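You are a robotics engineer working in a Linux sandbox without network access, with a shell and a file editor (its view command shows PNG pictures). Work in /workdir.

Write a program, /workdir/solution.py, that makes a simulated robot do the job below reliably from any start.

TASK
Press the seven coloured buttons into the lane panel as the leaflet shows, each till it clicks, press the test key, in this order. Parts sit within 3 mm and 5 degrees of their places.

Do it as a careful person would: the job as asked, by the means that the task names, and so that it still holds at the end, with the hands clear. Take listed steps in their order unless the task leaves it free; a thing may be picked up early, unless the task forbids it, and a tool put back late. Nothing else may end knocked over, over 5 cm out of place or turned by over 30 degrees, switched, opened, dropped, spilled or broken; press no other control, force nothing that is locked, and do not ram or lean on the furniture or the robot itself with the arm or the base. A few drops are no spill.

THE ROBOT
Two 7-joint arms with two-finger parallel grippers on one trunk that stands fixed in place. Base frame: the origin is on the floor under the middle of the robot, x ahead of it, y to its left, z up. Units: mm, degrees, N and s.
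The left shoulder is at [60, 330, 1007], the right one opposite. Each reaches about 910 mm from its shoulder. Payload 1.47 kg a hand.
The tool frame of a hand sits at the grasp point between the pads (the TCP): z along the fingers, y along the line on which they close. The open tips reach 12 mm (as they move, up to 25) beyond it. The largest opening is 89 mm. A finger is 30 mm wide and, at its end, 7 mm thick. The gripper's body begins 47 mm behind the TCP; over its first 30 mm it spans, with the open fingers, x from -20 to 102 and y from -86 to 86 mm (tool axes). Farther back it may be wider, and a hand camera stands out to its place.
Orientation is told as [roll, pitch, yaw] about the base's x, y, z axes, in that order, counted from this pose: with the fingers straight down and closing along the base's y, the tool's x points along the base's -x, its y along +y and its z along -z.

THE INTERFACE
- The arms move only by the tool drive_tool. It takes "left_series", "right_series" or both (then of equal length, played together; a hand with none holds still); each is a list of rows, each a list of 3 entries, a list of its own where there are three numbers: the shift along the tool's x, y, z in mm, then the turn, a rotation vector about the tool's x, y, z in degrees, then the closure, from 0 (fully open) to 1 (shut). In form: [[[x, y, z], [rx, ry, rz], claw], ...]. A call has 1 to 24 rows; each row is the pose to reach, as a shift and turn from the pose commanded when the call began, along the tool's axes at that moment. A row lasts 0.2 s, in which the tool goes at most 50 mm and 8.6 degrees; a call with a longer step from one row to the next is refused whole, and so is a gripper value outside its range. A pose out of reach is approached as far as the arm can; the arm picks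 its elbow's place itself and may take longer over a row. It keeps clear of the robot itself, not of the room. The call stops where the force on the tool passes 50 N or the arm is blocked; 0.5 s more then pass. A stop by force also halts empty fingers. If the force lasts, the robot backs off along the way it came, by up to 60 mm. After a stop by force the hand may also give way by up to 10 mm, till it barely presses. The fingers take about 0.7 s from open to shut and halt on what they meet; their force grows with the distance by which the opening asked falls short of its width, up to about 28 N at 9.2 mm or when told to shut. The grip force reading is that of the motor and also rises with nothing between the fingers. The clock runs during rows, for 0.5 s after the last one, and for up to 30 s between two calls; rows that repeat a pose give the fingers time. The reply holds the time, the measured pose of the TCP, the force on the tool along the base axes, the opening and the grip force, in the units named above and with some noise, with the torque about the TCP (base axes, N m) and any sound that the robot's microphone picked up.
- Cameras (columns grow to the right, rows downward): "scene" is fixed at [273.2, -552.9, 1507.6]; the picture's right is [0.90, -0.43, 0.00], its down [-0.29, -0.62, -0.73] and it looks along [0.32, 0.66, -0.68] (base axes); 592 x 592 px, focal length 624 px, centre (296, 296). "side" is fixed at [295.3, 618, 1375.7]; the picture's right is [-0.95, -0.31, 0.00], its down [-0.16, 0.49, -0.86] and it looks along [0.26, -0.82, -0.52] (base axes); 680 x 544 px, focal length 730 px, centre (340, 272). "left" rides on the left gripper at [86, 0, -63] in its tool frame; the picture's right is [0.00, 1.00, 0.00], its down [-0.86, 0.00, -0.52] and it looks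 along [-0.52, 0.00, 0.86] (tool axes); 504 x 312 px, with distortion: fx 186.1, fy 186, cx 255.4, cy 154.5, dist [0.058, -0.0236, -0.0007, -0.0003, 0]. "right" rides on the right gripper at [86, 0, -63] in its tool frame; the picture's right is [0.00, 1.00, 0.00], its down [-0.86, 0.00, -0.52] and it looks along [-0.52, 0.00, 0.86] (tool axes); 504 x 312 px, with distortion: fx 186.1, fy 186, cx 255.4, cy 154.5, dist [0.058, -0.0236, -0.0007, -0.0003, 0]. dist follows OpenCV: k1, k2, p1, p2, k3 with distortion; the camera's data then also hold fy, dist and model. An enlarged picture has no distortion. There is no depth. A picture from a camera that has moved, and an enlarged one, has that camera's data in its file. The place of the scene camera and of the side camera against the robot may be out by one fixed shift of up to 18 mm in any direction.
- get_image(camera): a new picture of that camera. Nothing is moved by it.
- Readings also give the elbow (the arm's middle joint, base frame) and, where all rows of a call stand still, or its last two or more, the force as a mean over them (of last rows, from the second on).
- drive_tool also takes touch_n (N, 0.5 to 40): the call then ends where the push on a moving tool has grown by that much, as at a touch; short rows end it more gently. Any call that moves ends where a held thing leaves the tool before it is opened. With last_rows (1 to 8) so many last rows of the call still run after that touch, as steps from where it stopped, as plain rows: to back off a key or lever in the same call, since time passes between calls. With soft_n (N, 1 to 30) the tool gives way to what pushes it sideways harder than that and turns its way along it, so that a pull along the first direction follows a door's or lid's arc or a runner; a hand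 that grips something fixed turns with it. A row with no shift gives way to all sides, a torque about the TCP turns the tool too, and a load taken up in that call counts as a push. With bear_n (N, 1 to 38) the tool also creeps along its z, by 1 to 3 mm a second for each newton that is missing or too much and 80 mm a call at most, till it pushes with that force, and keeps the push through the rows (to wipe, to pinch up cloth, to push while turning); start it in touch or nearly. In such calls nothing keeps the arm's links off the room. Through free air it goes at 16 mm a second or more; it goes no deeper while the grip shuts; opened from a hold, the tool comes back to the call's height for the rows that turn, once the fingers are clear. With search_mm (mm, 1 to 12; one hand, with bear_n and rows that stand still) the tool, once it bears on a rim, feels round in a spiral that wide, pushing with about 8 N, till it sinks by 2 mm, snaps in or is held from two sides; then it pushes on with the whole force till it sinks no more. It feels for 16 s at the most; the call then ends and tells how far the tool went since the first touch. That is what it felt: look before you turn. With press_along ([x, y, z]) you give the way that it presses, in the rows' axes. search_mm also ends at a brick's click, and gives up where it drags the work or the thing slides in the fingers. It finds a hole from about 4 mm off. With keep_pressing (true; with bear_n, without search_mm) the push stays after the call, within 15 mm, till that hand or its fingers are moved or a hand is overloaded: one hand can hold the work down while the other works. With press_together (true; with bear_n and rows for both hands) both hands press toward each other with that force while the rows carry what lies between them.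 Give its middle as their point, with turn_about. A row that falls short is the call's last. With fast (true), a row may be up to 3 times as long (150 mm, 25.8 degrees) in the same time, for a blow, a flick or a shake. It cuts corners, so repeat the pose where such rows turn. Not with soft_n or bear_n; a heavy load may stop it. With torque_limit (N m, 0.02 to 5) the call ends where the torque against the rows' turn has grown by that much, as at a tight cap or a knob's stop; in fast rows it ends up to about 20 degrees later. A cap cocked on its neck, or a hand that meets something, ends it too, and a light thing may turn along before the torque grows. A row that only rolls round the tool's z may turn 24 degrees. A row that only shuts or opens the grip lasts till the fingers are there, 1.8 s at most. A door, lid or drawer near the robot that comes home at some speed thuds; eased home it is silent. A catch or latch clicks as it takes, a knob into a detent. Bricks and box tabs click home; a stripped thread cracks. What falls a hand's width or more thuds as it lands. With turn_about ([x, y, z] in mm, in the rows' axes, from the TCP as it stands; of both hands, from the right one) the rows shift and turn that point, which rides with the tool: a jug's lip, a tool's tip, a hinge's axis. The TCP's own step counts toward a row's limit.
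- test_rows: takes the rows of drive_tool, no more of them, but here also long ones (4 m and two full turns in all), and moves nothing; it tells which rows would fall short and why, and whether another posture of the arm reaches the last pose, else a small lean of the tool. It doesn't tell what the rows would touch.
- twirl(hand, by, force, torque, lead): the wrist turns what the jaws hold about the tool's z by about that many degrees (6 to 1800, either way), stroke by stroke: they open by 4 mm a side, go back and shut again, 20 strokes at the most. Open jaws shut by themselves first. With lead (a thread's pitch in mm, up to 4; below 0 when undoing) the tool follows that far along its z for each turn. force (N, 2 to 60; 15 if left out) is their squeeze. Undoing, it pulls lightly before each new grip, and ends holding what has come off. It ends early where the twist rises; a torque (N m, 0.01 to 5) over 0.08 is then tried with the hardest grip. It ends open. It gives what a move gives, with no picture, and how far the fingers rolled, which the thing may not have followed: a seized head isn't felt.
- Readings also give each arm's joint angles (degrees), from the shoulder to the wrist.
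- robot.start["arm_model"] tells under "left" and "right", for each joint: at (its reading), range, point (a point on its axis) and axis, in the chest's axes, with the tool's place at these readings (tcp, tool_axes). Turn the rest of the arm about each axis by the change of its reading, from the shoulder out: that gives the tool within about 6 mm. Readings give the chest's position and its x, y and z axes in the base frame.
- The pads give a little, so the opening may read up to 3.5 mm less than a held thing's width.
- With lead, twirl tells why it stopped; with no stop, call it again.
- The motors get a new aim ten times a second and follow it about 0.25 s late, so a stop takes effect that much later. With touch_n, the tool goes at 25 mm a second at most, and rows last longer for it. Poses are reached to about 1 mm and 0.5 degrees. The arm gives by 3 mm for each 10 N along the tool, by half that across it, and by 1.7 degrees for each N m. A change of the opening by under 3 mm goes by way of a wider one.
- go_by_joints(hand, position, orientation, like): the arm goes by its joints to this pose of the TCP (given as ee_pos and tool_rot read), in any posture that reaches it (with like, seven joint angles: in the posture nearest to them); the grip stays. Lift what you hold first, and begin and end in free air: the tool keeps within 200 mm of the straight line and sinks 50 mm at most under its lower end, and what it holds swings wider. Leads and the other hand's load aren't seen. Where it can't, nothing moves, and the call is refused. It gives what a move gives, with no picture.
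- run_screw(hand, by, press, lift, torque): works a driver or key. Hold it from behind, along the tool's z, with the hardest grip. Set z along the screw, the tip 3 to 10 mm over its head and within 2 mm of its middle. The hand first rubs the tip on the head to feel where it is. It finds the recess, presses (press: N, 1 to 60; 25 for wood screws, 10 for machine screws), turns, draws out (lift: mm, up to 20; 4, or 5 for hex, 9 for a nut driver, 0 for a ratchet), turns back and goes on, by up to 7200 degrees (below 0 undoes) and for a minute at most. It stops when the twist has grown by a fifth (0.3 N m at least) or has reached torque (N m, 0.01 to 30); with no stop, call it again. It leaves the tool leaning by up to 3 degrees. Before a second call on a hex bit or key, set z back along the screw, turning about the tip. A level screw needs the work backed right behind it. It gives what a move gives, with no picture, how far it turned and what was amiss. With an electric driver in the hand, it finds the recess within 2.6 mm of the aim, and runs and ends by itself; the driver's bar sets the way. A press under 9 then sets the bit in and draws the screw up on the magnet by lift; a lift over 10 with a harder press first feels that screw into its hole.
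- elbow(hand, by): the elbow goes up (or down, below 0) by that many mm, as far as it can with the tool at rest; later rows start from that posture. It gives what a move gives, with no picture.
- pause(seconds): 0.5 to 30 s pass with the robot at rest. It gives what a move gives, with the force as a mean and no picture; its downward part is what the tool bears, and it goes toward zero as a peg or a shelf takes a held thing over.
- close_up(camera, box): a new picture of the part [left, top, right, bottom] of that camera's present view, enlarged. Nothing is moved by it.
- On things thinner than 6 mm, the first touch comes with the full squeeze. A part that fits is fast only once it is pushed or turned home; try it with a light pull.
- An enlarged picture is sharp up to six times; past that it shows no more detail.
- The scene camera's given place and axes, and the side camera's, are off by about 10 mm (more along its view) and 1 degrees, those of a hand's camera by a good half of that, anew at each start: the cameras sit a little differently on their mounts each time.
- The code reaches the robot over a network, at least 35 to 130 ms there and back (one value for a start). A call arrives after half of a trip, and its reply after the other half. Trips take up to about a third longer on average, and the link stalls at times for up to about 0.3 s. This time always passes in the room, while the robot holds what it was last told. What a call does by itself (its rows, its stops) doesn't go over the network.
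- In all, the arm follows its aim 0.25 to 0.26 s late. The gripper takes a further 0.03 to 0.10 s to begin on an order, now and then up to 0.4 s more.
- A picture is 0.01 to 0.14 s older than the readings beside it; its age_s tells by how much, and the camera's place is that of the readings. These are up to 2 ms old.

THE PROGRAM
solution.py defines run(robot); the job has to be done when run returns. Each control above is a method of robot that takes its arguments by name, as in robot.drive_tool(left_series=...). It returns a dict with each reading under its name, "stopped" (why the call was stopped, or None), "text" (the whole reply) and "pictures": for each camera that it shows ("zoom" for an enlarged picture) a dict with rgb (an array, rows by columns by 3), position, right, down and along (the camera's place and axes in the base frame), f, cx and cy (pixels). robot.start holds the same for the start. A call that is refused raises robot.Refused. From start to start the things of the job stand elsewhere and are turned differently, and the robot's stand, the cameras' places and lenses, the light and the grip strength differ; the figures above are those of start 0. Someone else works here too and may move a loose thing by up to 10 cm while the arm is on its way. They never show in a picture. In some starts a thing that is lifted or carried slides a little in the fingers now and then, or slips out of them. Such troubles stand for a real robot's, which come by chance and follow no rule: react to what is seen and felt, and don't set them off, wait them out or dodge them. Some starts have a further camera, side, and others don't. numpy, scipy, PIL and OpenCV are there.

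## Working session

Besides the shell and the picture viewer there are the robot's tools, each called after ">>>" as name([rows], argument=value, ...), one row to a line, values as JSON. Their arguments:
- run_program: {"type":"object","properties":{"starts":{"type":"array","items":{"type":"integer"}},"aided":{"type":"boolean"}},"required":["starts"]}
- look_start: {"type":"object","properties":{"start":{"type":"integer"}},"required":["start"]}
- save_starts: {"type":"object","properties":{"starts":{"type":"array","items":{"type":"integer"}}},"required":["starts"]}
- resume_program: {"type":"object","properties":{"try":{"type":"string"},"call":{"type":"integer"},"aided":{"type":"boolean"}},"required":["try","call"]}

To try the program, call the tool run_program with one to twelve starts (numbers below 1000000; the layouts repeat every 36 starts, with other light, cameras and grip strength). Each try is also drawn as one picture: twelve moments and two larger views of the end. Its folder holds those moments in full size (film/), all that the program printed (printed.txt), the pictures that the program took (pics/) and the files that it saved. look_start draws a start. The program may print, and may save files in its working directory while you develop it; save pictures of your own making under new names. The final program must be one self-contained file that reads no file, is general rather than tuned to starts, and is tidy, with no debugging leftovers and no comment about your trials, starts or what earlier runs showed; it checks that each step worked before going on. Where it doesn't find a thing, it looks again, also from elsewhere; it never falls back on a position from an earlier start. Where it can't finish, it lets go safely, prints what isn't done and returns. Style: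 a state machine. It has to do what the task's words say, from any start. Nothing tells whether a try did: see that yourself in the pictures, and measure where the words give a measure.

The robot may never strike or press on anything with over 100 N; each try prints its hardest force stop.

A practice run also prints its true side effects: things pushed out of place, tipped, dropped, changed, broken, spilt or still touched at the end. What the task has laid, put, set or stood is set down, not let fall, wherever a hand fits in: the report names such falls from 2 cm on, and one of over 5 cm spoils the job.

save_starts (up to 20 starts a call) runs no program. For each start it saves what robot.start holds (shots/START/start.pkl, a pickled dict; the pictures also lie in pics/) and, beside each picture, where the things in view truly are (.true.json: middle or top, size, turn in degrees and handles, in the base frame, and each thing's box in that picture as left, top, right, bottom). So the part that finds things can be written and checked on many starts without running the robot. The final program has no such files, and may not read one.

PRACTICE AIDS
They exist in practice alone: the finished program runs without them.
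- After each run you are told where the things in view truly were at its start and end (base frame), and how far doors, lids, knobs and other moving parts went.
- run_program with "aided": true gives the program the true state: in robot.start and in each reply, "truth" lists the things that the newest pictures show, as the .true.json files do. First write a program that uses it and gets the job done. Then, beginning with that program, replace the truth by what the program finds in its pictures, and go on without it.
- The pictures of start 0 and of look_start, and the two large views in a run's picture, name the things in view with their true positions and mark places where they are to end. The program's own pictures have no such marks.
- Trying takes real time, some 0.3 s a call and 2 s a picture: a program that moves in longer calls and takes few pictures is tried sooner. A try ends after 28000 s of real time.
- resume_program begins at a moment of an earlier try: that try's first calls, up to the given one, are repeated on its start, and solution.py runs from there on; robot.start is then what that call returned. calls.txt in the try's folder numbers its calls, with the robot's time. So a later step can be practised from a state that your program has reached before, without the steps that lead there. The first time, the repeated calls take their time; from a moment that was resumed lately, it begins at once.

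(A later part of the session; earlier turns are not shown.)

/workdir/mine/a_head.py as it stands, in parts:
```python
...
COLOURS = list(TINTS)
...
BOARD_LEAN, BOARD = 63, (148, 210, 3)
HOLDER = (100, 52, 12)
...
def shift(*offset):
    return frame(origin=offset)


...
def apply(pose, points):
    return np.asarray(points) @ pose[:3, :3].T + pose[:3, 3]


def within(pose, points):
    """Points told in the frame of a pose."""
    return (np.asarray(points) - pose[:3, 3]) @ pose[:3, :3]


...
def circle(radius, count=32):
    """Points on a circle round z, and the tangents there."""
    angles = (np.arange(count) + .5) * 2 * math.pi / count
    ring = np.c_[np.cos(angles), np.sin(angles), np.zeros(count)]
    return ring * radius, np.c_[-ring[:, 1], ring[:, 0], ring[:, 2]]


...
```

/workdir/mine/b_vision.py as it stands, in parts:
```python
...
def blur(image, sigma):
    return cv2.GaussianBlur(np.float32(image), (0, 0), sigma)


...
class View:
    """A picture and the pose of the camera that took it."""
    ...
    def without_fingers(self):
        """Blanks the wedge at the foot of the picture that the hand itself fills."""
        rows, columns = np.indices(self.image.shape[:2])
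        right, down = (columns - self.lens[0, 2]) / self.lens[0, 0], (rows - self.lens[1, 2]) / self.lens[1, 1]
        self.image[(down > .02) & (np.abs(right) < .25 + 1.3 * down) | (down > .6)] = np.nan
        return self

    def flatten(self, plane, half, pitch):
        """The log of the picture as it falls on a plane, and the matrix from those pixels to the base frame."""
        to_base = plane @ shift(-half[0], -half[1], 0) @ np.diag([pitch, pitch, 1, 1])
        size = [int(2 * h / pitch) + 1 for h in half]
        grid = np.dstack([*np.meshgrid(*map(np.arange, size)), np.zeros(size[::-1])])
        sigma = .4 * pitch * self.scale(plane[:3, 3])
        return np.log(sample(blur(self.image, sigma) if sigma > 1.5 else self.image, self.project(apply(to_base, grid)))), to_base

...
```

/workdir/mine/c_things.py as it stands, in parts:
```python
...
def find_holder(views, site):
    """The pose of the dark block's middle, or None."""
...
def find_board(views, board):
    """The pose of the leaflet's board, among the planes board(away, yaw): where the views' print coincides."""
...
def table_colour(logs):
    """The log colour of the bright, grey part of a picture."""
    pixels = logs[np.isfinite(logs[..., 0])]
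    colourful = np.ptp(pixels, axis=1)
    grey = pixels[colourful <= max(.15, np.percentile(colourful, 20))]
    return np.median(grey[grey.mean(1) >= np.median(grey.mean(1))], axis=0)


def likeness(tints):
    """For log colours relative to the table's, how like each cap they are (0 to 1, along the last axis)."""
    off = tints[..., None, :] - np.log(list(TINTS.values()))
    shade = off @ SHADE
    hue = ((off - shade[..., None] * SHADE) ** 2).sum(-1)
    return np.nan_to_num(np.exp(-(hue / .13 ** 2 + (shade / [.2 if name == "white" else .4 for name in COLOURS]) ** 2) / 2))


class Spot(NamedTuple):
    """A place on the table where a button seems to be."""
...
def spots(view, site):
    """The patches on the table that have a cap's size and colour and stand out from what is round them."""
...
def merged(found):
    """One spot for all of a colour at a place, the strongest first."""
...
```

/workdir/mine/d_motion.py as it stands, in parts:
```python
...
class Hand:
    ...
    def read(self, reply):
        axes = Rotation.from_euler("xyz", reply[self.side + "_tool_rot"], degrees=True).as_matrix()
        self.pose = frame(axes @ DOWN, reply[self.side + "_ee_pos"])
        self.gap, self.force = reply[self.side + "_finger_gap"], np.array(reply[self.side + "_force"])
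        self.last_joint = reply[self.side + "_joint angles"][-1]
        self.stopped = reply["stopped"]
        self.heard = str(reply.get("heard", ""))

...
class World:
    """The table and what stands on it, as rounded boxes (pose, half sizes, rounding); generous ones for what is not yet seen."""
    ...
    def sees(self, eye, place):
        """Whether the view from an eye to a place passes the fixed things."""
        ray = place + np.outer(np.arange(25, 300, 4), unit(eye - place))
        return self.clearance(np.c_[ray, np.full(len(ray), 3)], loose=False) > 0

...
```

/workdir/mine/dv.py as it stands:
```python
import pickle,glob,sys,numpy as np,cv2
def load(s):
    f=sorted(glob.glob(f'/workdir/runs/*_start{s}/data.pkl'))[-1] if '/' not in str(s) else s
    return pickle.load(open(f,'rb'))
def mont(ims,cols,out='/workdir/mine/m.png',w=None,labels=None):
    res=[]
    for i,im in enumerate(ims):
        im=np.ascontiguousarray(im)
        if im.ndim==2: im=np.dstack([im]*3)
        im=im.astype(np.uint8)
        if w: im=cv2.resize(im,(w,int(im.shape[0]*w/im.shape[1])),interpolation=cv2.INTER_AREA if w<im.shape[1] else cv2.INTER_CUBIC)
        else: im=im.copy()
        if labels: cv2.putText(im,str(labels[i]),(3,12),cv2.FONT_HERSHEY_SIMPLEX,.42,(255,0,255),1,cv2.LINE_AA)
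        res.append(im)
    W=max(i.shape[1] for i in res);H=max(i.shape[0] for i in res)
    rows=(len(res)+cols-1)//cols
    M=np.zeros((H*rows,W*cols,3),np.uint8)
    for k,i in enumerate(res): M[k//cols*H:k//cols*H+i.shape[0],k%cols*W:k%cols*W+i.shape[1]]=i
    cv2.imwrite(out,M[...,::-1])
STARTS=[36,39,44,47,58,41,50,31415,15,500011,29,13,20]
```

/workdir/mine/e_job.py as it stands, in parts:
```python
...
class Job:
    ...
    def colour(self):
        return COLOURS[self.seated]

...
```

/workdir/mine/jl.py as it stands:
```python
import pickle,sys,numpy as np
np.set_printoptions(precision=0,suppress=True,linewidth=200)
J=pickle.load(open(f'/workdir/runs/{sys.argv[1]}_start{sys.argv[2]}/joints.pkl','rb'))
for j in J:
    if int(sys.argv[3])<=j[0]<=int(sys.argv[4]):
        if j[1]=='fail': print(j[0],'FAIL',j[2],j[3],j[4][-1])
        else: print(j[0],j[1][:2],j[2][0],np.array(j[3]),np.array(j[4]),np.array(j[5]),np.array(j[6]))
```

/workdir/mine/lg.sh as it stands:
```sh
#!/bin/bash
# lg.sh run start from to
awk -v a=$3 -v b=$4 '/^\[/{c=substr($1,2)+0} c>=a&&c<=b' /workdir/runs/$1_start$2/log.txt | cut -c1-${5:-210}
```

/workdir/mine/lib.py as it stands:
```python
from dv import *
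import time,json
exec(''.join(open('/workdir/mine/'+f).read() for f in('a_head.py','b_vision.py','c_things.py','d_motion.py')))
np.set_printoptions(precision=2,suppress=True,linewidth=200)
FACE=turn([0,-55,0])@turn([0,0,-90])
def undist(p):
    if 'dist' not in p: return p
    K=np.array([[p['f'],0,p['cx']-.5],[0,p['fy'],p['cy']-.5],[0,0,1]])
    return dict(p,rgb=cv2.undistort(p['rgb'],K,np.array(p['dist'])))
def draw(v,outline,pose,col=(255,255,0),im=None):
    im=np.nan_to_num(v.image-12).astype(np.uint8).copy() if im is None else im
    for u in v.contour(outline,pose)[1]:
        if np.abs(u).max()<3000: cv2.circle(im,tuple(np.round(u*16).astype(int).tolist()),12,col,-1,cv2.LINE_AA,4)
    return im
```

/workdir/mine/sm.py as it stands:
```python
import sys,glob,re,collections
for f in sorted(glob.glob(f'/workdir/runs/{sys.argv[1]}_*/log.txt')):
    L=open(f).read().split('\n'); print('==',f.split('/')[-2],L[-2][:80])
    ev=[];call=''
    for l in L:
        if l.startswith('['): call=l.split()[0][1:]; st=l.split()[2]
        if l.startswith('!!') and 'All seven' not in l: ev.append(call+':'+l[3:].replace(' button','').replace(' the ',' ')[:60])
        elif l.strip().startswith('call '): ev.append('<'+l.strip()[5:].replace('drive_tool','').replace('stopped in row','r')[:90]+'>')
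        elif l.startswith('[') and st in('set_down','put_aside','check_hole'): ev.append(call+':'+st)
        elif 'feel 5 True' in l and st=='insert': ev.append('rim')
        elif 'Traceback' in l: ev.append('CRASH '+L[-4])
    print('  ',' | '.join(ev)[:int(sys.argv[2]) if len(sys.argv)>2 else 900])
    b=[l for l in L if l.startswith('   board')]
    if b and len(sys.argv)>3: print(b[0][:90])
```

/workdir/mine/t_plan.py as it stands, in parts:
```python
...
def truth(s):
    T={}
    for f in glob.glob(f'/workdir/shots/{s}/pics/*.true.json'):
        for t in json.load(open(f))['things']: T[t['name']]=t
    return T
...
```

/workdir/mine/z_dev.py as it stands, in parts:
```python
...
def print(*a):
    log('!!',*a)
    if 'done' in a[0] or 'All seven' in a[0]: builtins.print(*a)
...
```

```bash
cd /workdir/mine; python - <<'E'
from lib import *
st=pickle.load(open('/workdir/shots/4/start.pkl','rb'))
for s in('left','right'):
    m=st['arm_model'][s]
    for k in m: print(s,k,np.array(m[k]).round(2).tolist())
E
python jl.py 013 47 150 175; ./lg.sh 013 47 145 175; ls /workdir/runs/013_start47; sed -n '160,168p' /workdir/runs/013_start47/calls.txt | cut -c1-600
```

```text
left at [75.24, -33.45, -32.01, 117.87, -16.98, 91.33, -132.68]
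left range [[-175.0, 175.0], [-116.0, 118.0], [-175.0, 175.0], [-3.0, 181.0], [-175.0, 175.0], [-95.0, 178.0], [-175.0, 175.0]]
left point [[60.0, 330.0, 0.0], [60.0, 330.0, 0.0], [18.9, 486.2, 244.5], [55.2, 457.3, 269.0], [303.0, 222.3, 351.0], [303.0, 222.3, 351.0], [354.5, 166.5, 254.0]]
left axis [[0.0, 0.0, -1.0], [0.97, 0.25, 0.0], [0.14, -0.53, -0.83], [0.71, 0.64, -0.29], [-0.68, 0.73, -0.02], [0.73, 0.68, -0.0], [0.0, 0.0, 1.0]]
151 dr r [-123.  -50.  136.   81.   36.   64.   22.] [631. -49. 827.] [  0.   0. 165.] [ 228. -142. 1166.]
153 dr r [-124.  -50.  138.   81.   36.   62.   22.] [631. -50. 816.] [  0.   0. 165.] [ 229. -144. 1163.]
154 dr r [-125.  -50.  138.   81.   36.   63.   22.] [631. -50. 817.] [  0.  -0. 165.] [ 229. -146. 1167.]
155 dr r [-125.  -50.  138.   81.   36.   63.   22.] [631. -50. 817.] [  0.  -0. 165.] [ 229. -146. 1167.]
156 dr r [-125.  -52.  139.   82.   38.   59.   20.] [631. -50. 787.] [ -0.   0. 165.] [ 232. -140. 1153.]
157 dr r [-124.  -53.  138.   82.   38.   60.   21.] [630. -50. 786.] [  0.   0. 165.] [ 235. -138. 1151.]
158 dr r [-125.  -53.  138.   81.   38.   60.   21.] [631. -50. 786.] [  0.  -0. 165.] [ 235. -137. 1152.]
159 dr r [-124.  -53.  138.   82.   38.   60.   21.] [630. -49. 786.] [  0.   0. 165.] [ 233. -139. 1152.]
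160 dr r [-124.  -53.  138.   82.   38.   60.   21.] [630. -49. 786.] [  0.   0. 165.] [ 233. -139. 1152.]
161 dr r [-123.  -50.  136.   82.   36.   63.   22.] [630. -50. 821.] [  0.   0. 165.] [ 226. -139. 1170.]
163 dr r [-97. -44. 127. 101.  26.  32.  22.] [601.  36. 869.] [   4.   27. -177.] [ 129. -109. 1197.]
165 dr r [-91. -40. 121. 103.  23.  35.  24.] [582.  38. 904.] [   4.   27. -176.] [ 108. -122. 1213.]
167 dr r [-98. -45. 146.  83.  27.  60. -18.] [407. 200. 827.] [   0.    0. -120.] [ 122.  -97. 1183.]
169 dr r [-98. -47. 146.  84.  29.  56. -20.] [407. 201. 801.] [   0.    1. -120.] [ 126.  -92. 1174.]
170 dr r [-98. -46. 146.  86.  29.  54. -20.] [407. 201. 801.] [   0.    2. -120.] [ 122.  -96. 1179.]
171 dr r [-97. -47. 146.  86.  29.  55. -20.] [406. 201. 801.] [   1.    2. -120.] [ 123.  -93. 1173.]
172 dr r [-97. -47. 145.  85.  30.  56. -19.] [407. 201. 801.] [   1.    2. -120.] [ 120.  -91. 1173.]
173 dr r [-97. -47. 145.  85.  30.  56. -19.] [408. 201. 801.] [   1.    2. -120.] [ 120.  -91. 1173.]
174 dr r [-97. -47. 145.  85.  30.  56. -19.] [408. 201. 801.] [   1.    2. -120.] [ 120.  -91. 1173.]
175 dr r [-96. -44. 143.  84.  28.  60. -19.] [407. 201. 840.] [   1.    2. -120.] [ 121. -101. 1189.]
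[148 220s] choose white right tries 1
   plan right follow 0 cost -4 take [630.9 -50.3 787.    0.    0.  195. ] put [555.5 230.7 874.6   0.  -55.  150. ] grip [-0.   0.  28.5]
[149 220s] approach white right tries 1
     best_sighting white 0.73 [631.  -50.  758.1] tilt 0 0
   err [-1.   0.   0.1] tilt 0
[152 230s] grasp white right tries 1
     feel 5 False rest [ 0.3  0.5 -0.4] F [0.8 0.1 0.1]  
   gap 23.6 grip [ 0.8  0.  28.4]
[161 244s] carry white right tries 1
     call 163 drive_tool stopped in row 10 (right hand): the force on the tool passed its limit at 59 N (the readings are from after th heard None
!! carry: the right hand did not get through (stopped in row 10 (right hand): the force on the tool passed its limit at 59 N (the readings are from after the stop); the commanded pose is now the measured one)
[163 247s] recover white right tries 2
[165 250s] put_aside white right tries 2
[167 256s] set_down white right tries 2
     in_fingers 0.71 [ 1.3 -0.7 28.3] exp [ 0.8  0.  28.4] true [ 1.4  0.3 28. ] swivel 1.2
     feel 2.5 True rest [  3.1  -0.5 -21.3] F [-0.5  1.3 -0.4]  
[175 268s] locate white right tries 2
     best_sighting white 0.7 [406.9 201.8 758.4] tilt 0 0
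   err [-1.1  0.8  0.4] tilt 0
calls.txt
data.pkl
film
film.png
joints.pkl
log.txt
pics
printed.txt
solution.py
160 242.3 s drive_tool
161 243.9 s drive_tool
162 244.2 s test_rows
163 246.8 s drive_tool
164 248.4 s pause
165 250.0 s drive_tool
166 252.0 s test_rows
167 256.4 s drive_tool
168 256.5 s close_upTraceback (most recent call last):
  File "<stdin>", line 5, in <module>
numpy._core._exceptions._UFuncOutputCastingError: Cannot cast ufunc 'multiply' output from dtype('float64') to dtype('bool') with casting rule 'same_kind'
```

```bash
cd /workdir/mine; python - <<'E'
from lib import *
ims=[]
for s in (47,40):
    D=[d for d in load(s) if d['tag']=='survey'][:7]
    ims+= [d['pic']['rgb'] for d in D]+[np.zeros((312,504,3))]*(8-len(D))
mont(ims,4,w=400)
from t_plan import truth
for s in range(36):
    T=truth(s); key=np.array(T['test key']['centre']); P=key+FACE@[-90,30,-4]
    L=T.get('leaflet'); far=[(c[0],(np.array(T[c+' lane button']['centre'])-P)[:2].round().astype(int).tolist()) for c in COLOURS if T[c+' lane button']['centre'][0]-P[0]>40]
    print(s,P[:2].round(),(np.array(L['centre'])-P)[:2].round(),round(L['yaw']+90),far)
print(L)
E
```

```text
Traceback (most recent call last):
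  File "<stdin>", line 11, in <module>
TypeError: 'NoneType' object is not subscriptable
```

View /workdir/mine/m.png

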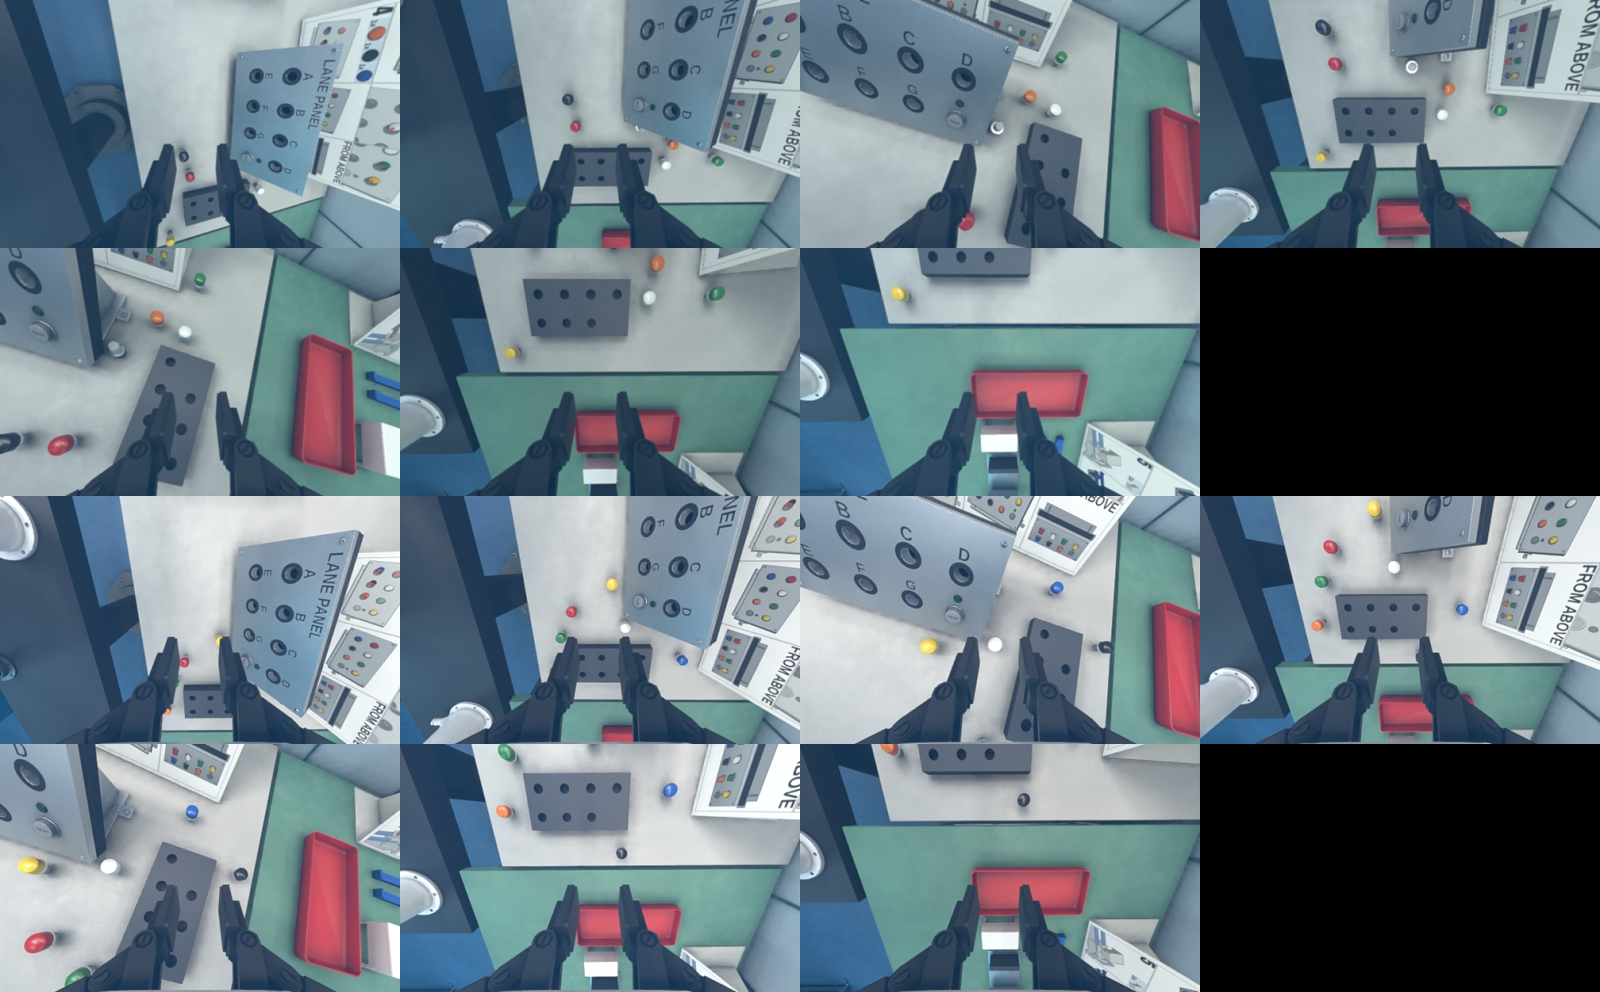

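```bash
cd /workdir/mine; python - <<'E'
from lib import *
from t_plan import truth
for s in range(36):
    T=truth(s); key=np.array(T['test key']['centre']); P=key+FACE@[-90,30,-4]
    L=T.get('leaflet'); far=[(c[0],(np.array(T[c+' lane button']['centre'])-P)[:2].round().astype(int).tolist()) for c in COLOURS if T[c+' lane button']['centre'][0]-P[0]>40]
    if L: L0=L
    print(s,P[:2].round(),((np.array(L['centre'])-P)[:2].round().tolist(),round(L['yaw']+90)) if L else None,far)
print(L0)
E
python sm.py 013 0 b | grep -A2 == | grep board; python sm.py 012 0 b | grep board
```

```text
0 [662. 100.] None [('w', [46, -350])]
1 [612. 150.] None [('b', [68, -256]), ('o', [76, -330])]
2 [612. 150.] None [('y', [86, -195])]
3 [562. 200.] None [('r', [101, -389]), ('b', [61, -209])]
4 [562. 150.] None [('b', [109, -249])]
5 [562. 100.] None [('o', [79, -187])]
6 [662. 150.] None [('b', [110, -302])]
7 [612. 450.] None [('g', [136, -159]), ('b', [71, -186])]
8 [612. 200.] None [('y', [100, -369]), ('b', [129, -278]), ('b', [77, -191])]
9 [612. 150.] None [('b', [61, -266])]
10 [612. 100.] None [('w', [118, -165]), ('b', [129, -271])]
11 [562. 200.] None [('w', [70, -250]), ('g', [198, -243]), ('o', [79, -195])]
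12 [562. 200.] None [('b', [91, -255])]
13 [612. 250.] None [('r', [146, -167]), ('b', [42, -179])]
14 [562. 150.] None [('w', [94, -292]), ('y', [92, -348])]
15 [562. 100.] None []
16 [562. 300.] None [('r', [71, -355]), ('b', [56, -172]), ('b', [74, -294])]
17 [562. 100.] None [('r', [137, -298]), ('b', [68, -358])]
18 [612. 150.] None [('g', [58, -233])]
19 [612. 250.] None []
20 [612.  50.] None [('b', [96, -307])]
21 [562. 150.] None [('r', [129, -349])]
22 [562. 300.] None [('w', [68, -320]), ('b', [84, -180])]
23 [562. 250.] None [('y', [80, -196])]
24 [562. 150.] None [('y', [138, -181]), ('b', [81, -363]), ('b', [63, -218])]
25 [562. 100.] None [('y', [92, -178]), ('b', [47, -189])]
26 [562. 250.] None [('r', [116, -227]), ('g', [119, -282])]
27 [662. 150.] None [('b', [61, -366]), ('b', [81, -303])]
28 [612. 100.] None [('b', [77, -171]), ('o', [106, -331])]
29 [662. 200.] None [('w', [112, -324]), ('g', [45, -165])]
30 [612. 150.] None [('w', [107, -373]), ('y', [137, -282]), ('b', [76, -164])]
31 [662. 100.] None [('b', [98, -275])]
32 [562. 250.] None [('w', [113, -326]), ('g', [49, -181]), ('b', [58, -330]), ('b', [113, -173])]
33 [562. 100.] None [('w', [48, -360]), ('g', [69, -233])]
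34 [562. 150.] None [('y', [139, -291]), ('b', [163, -156])]
35 [562. 150.] None [('g', [97, -310])]
   board [229.7 -95.6 131.9] 13 true [256.2 -71.9 133. ] -78.0 holder [496.6 -70.9 752. ] 
   board [ 250.6 -104.7  131.9] -4 true [278.3 -90.4 133.2] -94.0 holder [ 496.4 -119.9  7
   board [ 226.2 -166.1  131.9] -2 true [ 255.7 -162.1  133.2] -92.0 holder [ 491.6 -174.6
   board [ 257.8 -133.6  131.9] -1 true [ 288.2 -137.6  132.4] -91.0 holder [544.9 180.8 7
   board [ 226.2 -119.8  131.9] 13 true [ 252.3 -102.2  133. ] -78.0 holder [546.2 -69.  7
   board [214.9 -51.8 131.9] 11 true [248.3   9.2 132.5] -85.0 holder [496.1 -69.9 752.5] 
   board [218.9 -78.6 131.9] -2 true [246.8 -64.7 133. ] -92.0 holder [ 497.  -119.1  752.
   board [ 213.1 -184.3  131.9] 0 true [ 242.2 -169.9  133.1] -90.0 holder [495.6  31.2 75
   board [193.7  71.6 131.9] -16 true [ 206.7 -175.7  132.9] -93.0 holder [ 595.7 -169.6  
   board [178.2  84.5 131.9] -13 true [268.2 -54.6 132.7] -80.0 holder [ 545.7 -120.8  752
   board [162.2  88.2 131.9] -11 true [287.2 -33.1 133.2] -86.0 holder [ 545.2 -121.   751
   board [147.5 -35.7 131.9] 0 true [279.  -90.4 133.3] -94.0 holder [ 495.6 -120.4  751.7Traceback (most recent call last):
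  File "<stdin>", line 8, in <module>
NameError: name 'L0' is not defined. Did you mean: 'L'?
```

```bash
cd /workdir/mine; cat > t_sp.py <<'E'
from lib import *
from t_plan import truth
def surveys(s):
    D=load(s); out=[]; prev=None
    for d in D:
        if d['tag']=='survey':
            if prev!='survey': out.append([])
            out[-1].append(d)
        prev=d['tag']
    return out
if __name__=='__main__':
  ims=[];lab=[];tr=[]
  for s in sys.argv[1].split(','):
    S=surveys(s)[0]; W=World(S[0]['panel']); T=truth(int(s)%36)
    L=S[-1]['truth'].get('leaflet')
    V=[View(d['pic'],d['mount']).without_fingers() for d in S]
    W.solids['board']=(find_board(V,W.board),BOARD,0)
    h=find_holder(V,W.site); W.solids['holder']=(h,HOLDER,0)
    raw=[(sp,v) for v in V for sp in spots(v,W.site) if W.sees(v.eye,sp.place)]
    M=merged(sp for sp,v in raw); good=[]
    for m in M:
        e=np.linalg.norm(m.place[:2]-T[m.colour+' lane button']['centre'][:2])
        near=min(np.linalg.norm(m.place[:2]-T[c+' lane button']['centre'][:2]) for c in COLOURS)
        if e<18: good.append(f'{m.colour[:3]}{m.strength:.2f}')
        elif m.strength>.3 and near>18:
            sp,v=max([(sp,v) for sp,v in raw if sp.colour==m.colour and np.linalg.norm(sp.place-m.place)<20],key=lambda x:x[0].strength)
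            f=v.flatten(shift(*m.place),(40,40),.8)[0]; ims.append(np.nan_to_num(np.exp(f)-12)); lab.append(f'{m.colour[:3]}{m.strength:.2f}')
    print(s,good)
  mont(ims,14,labels=lab)
E
python t_sp.py 36,37,38,39,40,41,43,44,47,50,58
```

```text
36 ['whi1.15', 'ora1.07', 'bla0.98', 'gre0.91', 'red0.86', 'blu0.61', 'yel0.48', 'bla0.28']
37 ['whi1.36', 'yel1.17', 'ora1.05', 'bla0.99', 'gre0.97', 'blu0.75', 'red0.64']
38 ['ora1.09', 'yel1.08', 'blu0.93', 'gre0.93', 'bla0.79', 'red0.78', 'whi0.74']
39 ['whi1.26', 'ora1.02', 'gre1.02', 'yel1.00', 'red0.99', 'blu0.86', 'bla0.77']
40 ['whi1.26', 'ora1.11', 'yel1.08', 'red1.06', 'blu0.99', 'bla0.98', 'gre0.98']
41 ['whi1.26', 'ora1.21', 'yel1.04', 'gre1.03', 'red0.95', 'blu0.89', 'bla0.88']
43 ['whi1.20', 'ora1.13', 'blu1.07', 'gre1.01', 'yel0.98', 'bla0.97', 'red0.84']
44 ['ora1.14', 'whi1.12', 'yel1.08', 'gre1.08', 'blu1.03', 'bla0.99', 'red0.77']
47 ['ora1.17', 'yel1.08', 'whi1.08', 'bla1.06', 'red1.01', 'gre0.96']
50 ['ora1.14', 'whi1.12', 'red1.05', 'yel1.02', 'gre0.99', 'blu0.96', 'bla0.94']
58 ['whi1.15', 'blu1.08', 'gre0.98', 'ora0.97', 'yel0.87', 'bla0.85']
```

View /workdir/mine/m.png

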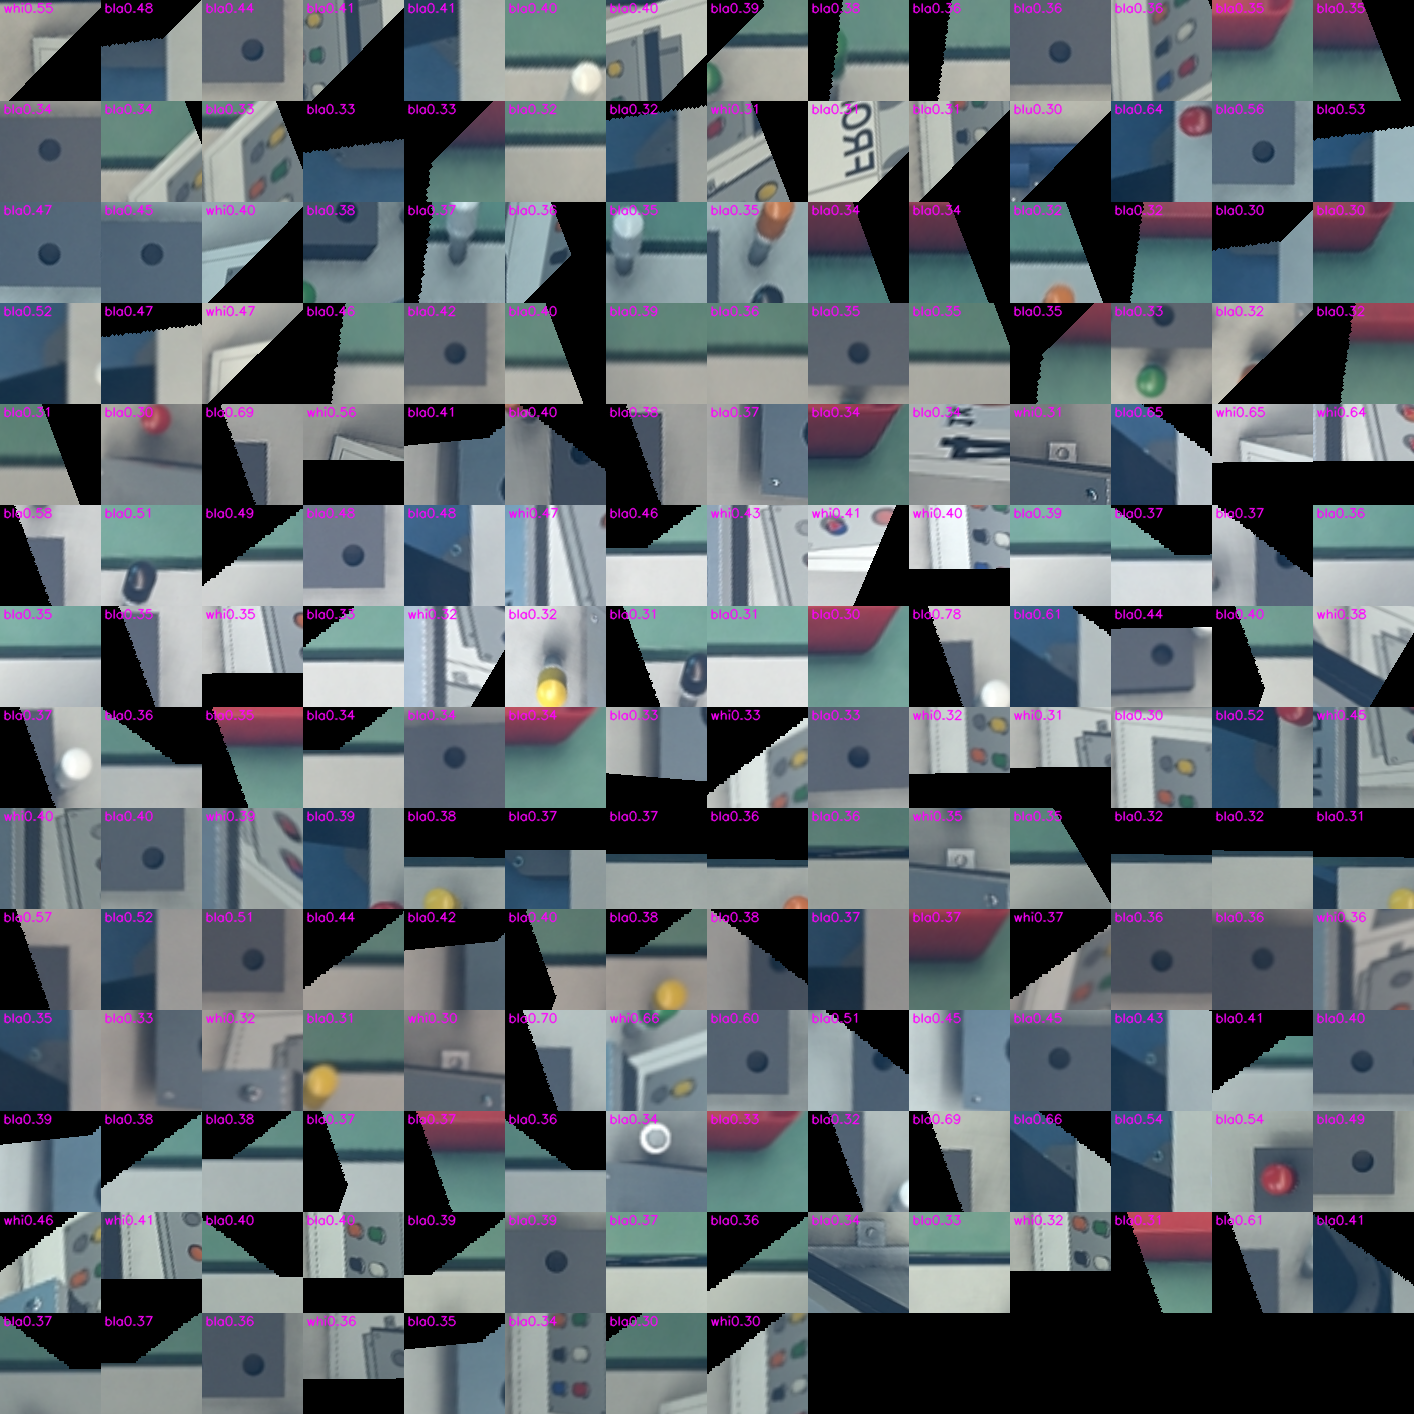

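```bash
cd /workdir/mine; cat > t_sp2.py <<'E'
from t_sp import *
KINDS=[*COLOURS,None]
def spot_maps(view,plane):
    flat, to_base = view.flatten(plane, (330, 440), 2.5)
    tints = flat - table_colour(flat)
    bare = (np.ptp(tints, axis=2) < .12) & (tints.mean(2) > -.35)
    light = blur(np.where(bare, tints.mean(2), 0), 10) / (blur(bare, 10) + .01)
    detail = np.tanh(blur(np.nan_to_num(np.linalg.norm(tints - blur(tints, 1.2), axis=2)), 1) / .12)
    maps = np.float32(np.dstack([likeness(tints - light[..., None]), detail]))
    offsets = np.moveaxis(np.indices((19, 19)) - 9, 0, 2) * 2.5
    def mean_near(image, offset, radius):
        disc = np.linalg.norm(offsets - offset, axis=2) < radius
        return cv2.filter2D(image, -1, disc / disc.sum())
    beside = np.array([mean_near(maps, offset, 3) for offset in circle(20, 20)[0][:, :2]])
    strength = mean_near(maps, 0, 11) - np.maximum(np.sort(beside, axis=0)[-5], np.minimum(beside[:10], beside[10:]).max(0))
    shown = mean_near(np.float32(np.isfinite(light + tints[..., 0])), 0, 22) > .97
    return strength * shown[..., None], shown, to_base
def spots2(views,W):
    S,shown,tb=zip(*(spot_maps(v,W.site@shift(10,-140,22)) for v in views))
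    near=np.array([cv2.dilate(s,cv2.getStructuringElement(cv2.MORPH_ELLIPSE,(9,9))) for s in S])
    total=blur(np.maximum(S,0).sum(0),2)
    out=[]
    for r,c,k in np.argwhere((total==cv2.dilate(total,np.ones((13,13))))&(total>.08)):
        p=apply(tb[0],[c,r,0])
        seen=[near[i,r,c,k] for i,v in enumerate(views) if shown[i][r,c] and W.sees(v.eye,p)]
        out.append(Spot(sum(seen)/(len(seen)+.5),p,KINDS[k]))
    return sorted(out,key=lambda s:-s.strength)
import os
for s in sys.argv[1].split(','):
    S=surveys(s)[0]; T=truth(int(s)%36)
    V=[View(d['pic'],d['mount']).without_fingers() for d in S]; W=World(S[0]['panel']); f=f'/tmp/bh{s}.pkl'
    if not os.path.exists(f): pickle.dump((find_board(V,W.board),find_holder(V,W.site)),open(f,'wb'))
    b,h=pickle.load(open(f,'rb'))
    W.solids['board']=(b,BOARD,0); W.solids['holder']=(h,HOLDER,0)
    t=time.time(); M=spots2(V,W); t=time.time()-t; good=[];oth=[];bad=[]
    for m in M:
        d={c:np.linalg.norm(m.place[:2]-T[c+' lane button']['centre'][:2]) for c in COLOURS}; c=min(d,key=d.get)
        if m.strength<.08: continue
        if d[c]<20:
            if m.colour==c: good.append(f'{c[:3]}{m.strength:.2f}')
            elif T[c+' lane button']['tilt']>100: oth.append(f'{c[:3]}:{str(m.colour)[:3]}{m.strength:.2f}')
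        else: bad.append(f'{str(m.colour)[:3]}{m.strength:.2f}')
    print(s,*good,'|',*oth,'| BAD',*bad[:7],round(t,1))
E
python t_sp2.py 36,37,38,39,40,41,43,44,47,50,58
```

```text
36 whi0.67 ora0.56 bla0.50 red0.45 gre0.42 blu0.41 yel0.32 | | BAD Non0.65 Non0.65 Non0.63 Non0.60 Non0.55 Non0.54 Non0.48 15.8
37 whi0.68 yel0.66 ora0.61 bla0.59 gre0.54 blu0.45 red0.43 | | BAD Non0.71 Non0.70 Non0.66 Non0.65 Non0.60 Non0.56 Non0.50 11.7
38 ora0.62 yel0.57 gre0.52 blu0.51 whi0.49 bla0.44 red0.40 | | BAD Non0.63 Non0.60 Non0.59 Non0.59 Non0.54 Non0.50 Non0.48 11.9
39 whi0.59 gre0.58 ora0.54 red0.53 bla0.47 blu0.45 yel0.45 | | BAD Non0.61 Non0.60 Non0.53 Non0.52 Non0.52 Non0.47 Non0.47 16.8
40 whi0.70 yel0.60 ora0.59 blu0.58 red0.56 bla0.47 gre0.45 | | BAD Non0.63 Non0.62 Non0.59 Non0.53 Non0.52 Non0.50 Non0.49 17.1
41 whi0.70 ora0.68 gre0.58 red0.51 bla0.51 yel0.48 blu0.48 | | BAD Non0.59 Non0.57 Non0.56 Non0.49 Non0.48 Non0.46 Non0.46 13.4
43 ora0.66 whi0.65 gre0.62 blu0.61 bla0.52 yel0.52 red0.42 | | BAD Non0.65 Non0.64 Non0.60 Non0.57 Non0.53 Non0.52 Non0.49 13.9
44 yel0.62 ora0.62 blu0.60 gre0.58 whi0.58 bla0.57 red0.41 | | BAD Non0.51 Non0.50 Non0.42 Non0.41 Non0.41 Non0.40 Non0.37 14.1
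47 ora0.67 whi0.60 gre0.58 bla0.58 yel0.57 red0.47 | blu:whi0.26 blu:bla0.19 blu:Non0.18 | BAD Non0.58 Non0.55 Non0.48 Non0.47 Non0.46 Non0.46 Non0.44 15.9
50 yel0.59 whi0.58 ora0.57 gre0.54 blu0.51 bla0.50 red0.48 | | BAD Non0.66 Non0.63 Non0.62 Non0.59 Non0.55 Non0.54 Non0.36 16.8
58 whi0.66 blu0.61 ora0.54 gre0.52 yel0.46 bla0.41 | red:Non0.37 red:whi0.22 | BAD Non0.59 Non0.56 Non0.51 Non0.49 Non0.49 Non0.46 Non0.44 16.4
```

```bash
cd /workdir/mine; python - <<'E'
s=open('t_sp2.py').read()
s=s.replace("        else: bad.append(f'{str(m.colour)[:3]}{m.strength:.2f}')","        elif m.colour: bad.append(f'{str(m.colour)[:3]}{m.strength:.2f}')\n        elif m.strength>.18: NN.append((round(m.strength,2),*within(h,m.place)[:2].round().astype(int).tolist()))")
s=s.replace("good=[];","good=[];NN=[];").replace("round(t,1))","round(t,1)); print('    ',[n for n in NN if abs(n[1])>100 or abs(n[2])>52])")
s=s.replace("beside = np.array([mean_near(maps, offset, 3) for offset in circle(20, 20)[0][:, :2]])","soft = blur(maps, .8)\n    beside = np.array([np.roll(soft, offset, (0, 1)) for offset in np.rint(circle(8, 20)[0][:, :2]).astype(int)])")
open('t_sp2.py','w').write(s)
E
python t_sp2.py 36,37,38,39,40,41,43,44,47,50,58
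```

```text
36 whi0.66 ora0.56 bla0.49 red0.45 gre0.42 blu0.41 yel0.32 | | BAD bla0.21 bla0.20 bla0.20 bla0.19 bla0.19 bla0.18 whi0.17 2.2
     [(np.float32(0.41), -69, -143), (np.float32(0.35), -182, -108), (np.float32(0.33), 140, 138), (np.float32(0.33), 197, 91), (np.float32(0.32), 8, -112), (np.float32(0.3), -185, 134), (np.float32(0.29), 318, -161), (np.float32(0.29), -184, 404), (np.float32(0.26), -194, 379), (np.float32(0.26), -17, 57), (np.float32(0.26), -255, -33), (np.float32(0.26), 93, 55), (np.float32(0.25), 163, -4), (np.float32(0.25), -183, 159), (np.float32(0.25), 151, -69), (np.float32(0.24), -183, 269), (np.float32(0.23), -182, 2), (np.float32(0.23), 170, 116), (np.float32(0.22), 1, -57), (np.float32(0.22), 27, 133), (np.float32(0.22), -255, 54), (np.float32(0.21), -255, 109), (np.float32(0.19), -105, -5), (np.float32(0.19), -57, 510), (np.float32(0.19), 98, -57)]
37 whi0.68 yel0.66 ora0.60 bla0.58 gre0.54 blu0.45 red0.43 | | BAD bla0.43 bla0.24 bla0.23 bla0.17 bla0.17 whi0.16 bla0.15 2.0
     [(np.float32(0.48), 138, 137), (np.float32(0.46), 321, -126), (np.float32(0.43), 259, 21), (np.float32(0.37), -184, 386), (np.float32(0.35), -66, -142), (np.float32(0.31), -253, -51), (np.float32(0.31), -184, 256), (np.float32(0.29), -186, 3), (np.float32(0.29), -182, 146), (np.float32(0.27), 97, 57), (np.float32(0.25), 287, -9), (np.float32(0.23), -8, 58), (np.float32(0.22), -96, -54), (np.float32(0.22), 4, -57), (np.float32(0.22), 289, -136), (np.float32(0.22), -53, 510), (np.float32(0.21), -103, -7), (np.float32(0.2), -253, 41), (np.float32(0.2), 31, -213), (np.float32(0.2), -253, 9), (np.float32(0.2), -253, 94), (np.float32(0.19), 59, -55), (np.float32(0.19), -187, 321), (np.float32(0.19), -252, 156), (np.float32(0.18), 28, 140), (np.float32(0.18), -181, 448)]
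38 ora0.62 yel0.57 gre0.52 blu0.51 whi0.48 bla0.44 red0.40 | | BAD bla0.36 bla0.23 bla0.22 bla0.14 bla0.14 bla0.13 bla0.12 2.0
     [(np.float32(0.45), 320, -125), (np.float32(0.34), -185, -112), (np.float32(0.33), -253, -49), (np.float32(0.32), 135, 140), (np.float32(0.32), -73, -142), (np.float32(0.29), 12, -115), (np.float32(0.29), -185, 255), (np.float32(0.28), -183, 128), (np.float32(0.28), -185, 385), (np.float32(0.27), 257, 33), (np.float32(0.25), 295, -138), (np.float32(0.22), 95, 58), (np.float32(0.22), -188, 5), (np.float32(0.21), -183, 153), (np.float32(0.2), -253, 93), (np.float32(0.19), -253, 41), (np.float32(0.19), -253, 156), (np.float32(0.18), -253, 8), (np.float32(0.18), -93, -55)]
39 whi0.59 gre0.57 ora0.54 red0.53 blu0.45 bla0.45 yel0.45 | | BAD whi0.20 bla0.20 bla0.20 bla0.15 bla0.15 bla0.14 whi0.13 2.8
     [(np.float32(0.49), -254, -72), (np.float32(0.43), 406, -130), (np.float32(0.41), -254, 203), (np.float32(0.4), 101, -48), (np.float32(0.38), -196, 450), (np.float32(0.37), 129, 132), (np.float32(0.36), -189, 335), (np.float32(0.34), 254, 187), (np.float32(0.32), -184, -37), (np.float32(0.32), -184, 205), (np.float32(0.31), -189, 103), (np.float32(0.3), -196, 253), (np.float32(0.29), -184, -77), (np.float32(0.29), -101, -12), (np.float32(0.28), 78, -120), (np.float32(0.26), 259, -13), (np.float32(0.26), 19, 230), (np.float32(0.25), -249, -20), (np.float32(0.23), -254, 38), (np.float32(0.23), -99, 53), (np.float32(0.22), 49, 135), (np.float32(0.21), -194, 135), (np.float32(0.21), -186, 175), (np.float32(0.21), -177, -137), (np.float32(0.21), -186, 18), (np.float32(0.2), -254, 113), (np.float32(0.19), -198, 390), (np.float32(0.19), 251, 25), (np.float32(0.18), -186, 55), (np.float32(0.18), -254, 78), (np.float32(0.18), -92, -55)]
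40 whi0.68 yel0.60 ora0.59 blu0.58 red0.56 bla0.46 gre0.45 | | BAD bla0.33 whi0.29 bla0.25 whi0.25 bla0.23 bla0.21 bla0.18 2.8
     [(np.float32(0.47), 406, -130), (np.float32(0.39), -254, -96), (np.float32(0.38), -192, 254), (np.float32(0.31), -190, 464), (np.float32(0.31), 241, 200), (np.float32(0.31), -254, 206), (np.float32(0.31), 126, 130), (np.float32(0.3), -187, 74), (np.float32(0.28), -184, -33), (np.float32(0.28), -189, 102), (np.float32(0.26), -184, 204), (np.float32(0.25), -254, 164), (np.float32(0.25), -190, 334), (np.float32(0.24), -184, -73), (np.float32(0.23), -96, -53), (np.float32(0.22), 234, -30), (np.float32(0.22), 381, -42), (np.float32(0.21), 124, -133), (np.float32(0.2), -176, -138), (np.float32(0.19), -254, -44), (np.float32(0.19), 271, 150), (np.float32(0.18), -255, 299)]
41 whi0.70 ora0.68 gre0.58 red0.51 bla0.50 yel0.48 blu0.48 | | BAD bla0.24 bla0.21 whi0.21 bla0.18 bla0.17 bla0.16 bla0.15 2.9
     [(np.float32(0.39), -258, 180), (np.float32(0.31), -183, 71), (np.float32(0.3), -207, 458), (np.float32(0.28), 124, 144), (np.float32(0.26), 86, -111), (np.float32(0.24), -195, 113), (np.float32(0.24), -205, 313), (np.float32(0.24), 417, -120), (np.float32(0.23), -261, 230), (np.float32(0.23), -178, -76), (np.float32(0.23), 49, 143), (np.float32(0.22), 14, 241), (np.float32(0.21), -189, 201), (np.float32(0.21), -97, 53), (np.float32(0.2), 129, -121), (np.float32(0.2), -254, 88), (np.float32(0.19), -75, -131)]
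43 ora0.66 whi0.65 gre0.62 blu0.60 bla0.52 yel0.52 red0.42 | | BAD whi0.22 bla0.19 bla0.19 bla0.18 bla0.18 bla0.15 bla0.15 2.9
     [(np.float32(0.43), 42, 495), (np.float32(0.36), -191, 488), (np.float32(0.31), 126, 130), (np.float32(0.3), -188, 373), (np.float32(0.3), -186, -115), (np.float32(0.28), -183, 160), (np.float32(0.27), -184, 53), (np.float32(0.27), -183, 290), (np.float32(0.26), 281, -133), (np.float32(0.25), 241, -53), (np.float32(0.25), 94, 55), (np.float32(0.22), 22, 275), (np.float32(0.21), 56, 135), (np.float32(0.21), 104, -13), (np.float32(0.2), 247, 150), (np.float32(0.2), 244, 15), (np.float32(0.19), 16, 58), (np.float32(0.19), -64, -135), (np.float32(0.19), 72, 492), (np.float32(0.19), -186, 338), (np.float32(0.18), -46, -55), (np.float32(0.18), 212, 247)]
44 yel0.62 ora0.62 blu0.60 whi0.58 gre0.58 bla0.56 red0.41 | | BAD bla0.30 bla0.26 bla0.23 bla0.20 bla0.19 bla0.19 bla0.18 2.9
     [(np.float32(0.45), 407, -133), (np.float32(0.35), -193, 448), (np.float32(0.3), 130, 130), (np.float32(0.29), -188, 333), (np.float32(0.28), -253, 130), (np.float32(0.26), -183, -37), (np.float32(0.26), -183, 205), (np.float32(0.26), 72, -122), (np.float32(0.26), 217, 220), (np.float32(0.24), -180, 75), (np.float32(0.23), -188, 103), (np.float32(0.22), -186, -75), (np.float32(0.21), -83, -132), (np.float32(0.2), 52, 138), (np.float32(0.19), 119, -132), (np.float32(0.19), 252, -40), (np.float32(0.19), -178, -137)]
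47 ora0.67 whi0.59 bla0.58 yel0.57 gre0.57 red0.47 | blu:whi0.26 blu:Non0.22 blu:bla0.18 | BAD bla0.31 bla0.25 whi0.25 bla0.24 bla0.21 bla0.20 bla0.20 2.9
     [(np.float32(0.47), -254, -71), (np.float32(0.46), -255, -99), (np.float32(0.44), 405, -130), (np.float32(0.42), -254, -19), (np.float32(0.38), 101, -45), (np.float32(0.37), -193, 448), (np.float32(0.31), 264, 435), (np.float32(0.31), -196, 253), (np.float32(0.3), -184, -37), (np.float32(0.29), -189, 98), (np.float32(0.28), -181, 201), (np.float32(0.28), -188, 331), (np.float32(0.26), 126, 133), (np.float32(0.26), 312, 460), (np.float32(0.25), 75, -122), (np.float32(0.24), 407, 507), (np.float32(0.23), -184, -79), (np.float32(0.23), 231, 65), (np.float32(0.22), -102, -17), (np.float32(0.22), 267, 462), (np.float32(0.22), -82, -132), (np.float32(0.21), -97, 53), (np.float32(0.2), -184, 66), (np.float32(0.19), 123, -132), (np.float32(0.19), -177, -137), (np.float32(0.18), 214, 212)]
50 yel0.59 whi0.58 ora0.57 gre0.54 blu0.51 bla0.50 red0.48 | | BAD bla0.35 bla0.30 whi0.30 bla0.26 bla0.26 bla0.18 bla0.18 2.9
     [(np.float32(0.45), 407, -132), (np.float32(0.43), -253, -99), (np.float32(0.42), -254, 209), (np.float32(0.36), -192, 257), (np.float32(0.31), -190, 472), (np.float32(0.31), -181, -31), (np.float32(0.3), -253, -41), (np.float32(0.29), -186, 79), (np.float32(0.29), -184, 207), (np.float32(0.29), -189, 102), (np.float32(0.28), 131, 135), (np.float32(0.27), 79, -120), (np.float32(0.27), -189, 334), (np.float32(0.25), -183, -76), (np.float32(0.23), -101, -13), (np.float32(0.22), 54, 137), (np.float32(0.21), 204, 75), (np.float32(0.2), -88, -133), (np.float32(0.2), 127, -133), (np.float32(0.2), 206, 5), (np.float32(0.19), 18, 237), (np.float32(0.18), 18, 287)]
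58 whi0.66 blu0.61 ora0.54 gre0.52 yel0.46 bla0.42 | red:Non0.37 red:whi0.22 | BAD bla0.20 bla0.17 bla0.16 bla0.16 bla0.15 bla0.15 whi0.14 2.9
     [(np.float32(0.38), -198, 449), (np.float32(0.33), -254, 66), (np.float32(0.29), 74, -120), (np.float32(0.27), -185, 207), (np.float32(0.27), -190, 337), (np.float32(0.24), -104, -8), (np.float32(0.24), 128, 133), (np.float32(0.24), -255, 204), (np.float32(0.22), 223, 221), (np.float32(0.21), 201, -32), (np.float32(0.21), -176, -136), (np.float32(0.21), -186, -43), (np.float32(0.2), -244, 159), (np.float32(0.2), 122, -132), (np.float32(0.2), -200, 259), (np.float32(0.2), -186, -71), (np.float32(0.19), -88, -133), (np.float32(0.19), -99, 54), (np.float32(0.18), 233, 68)]
```

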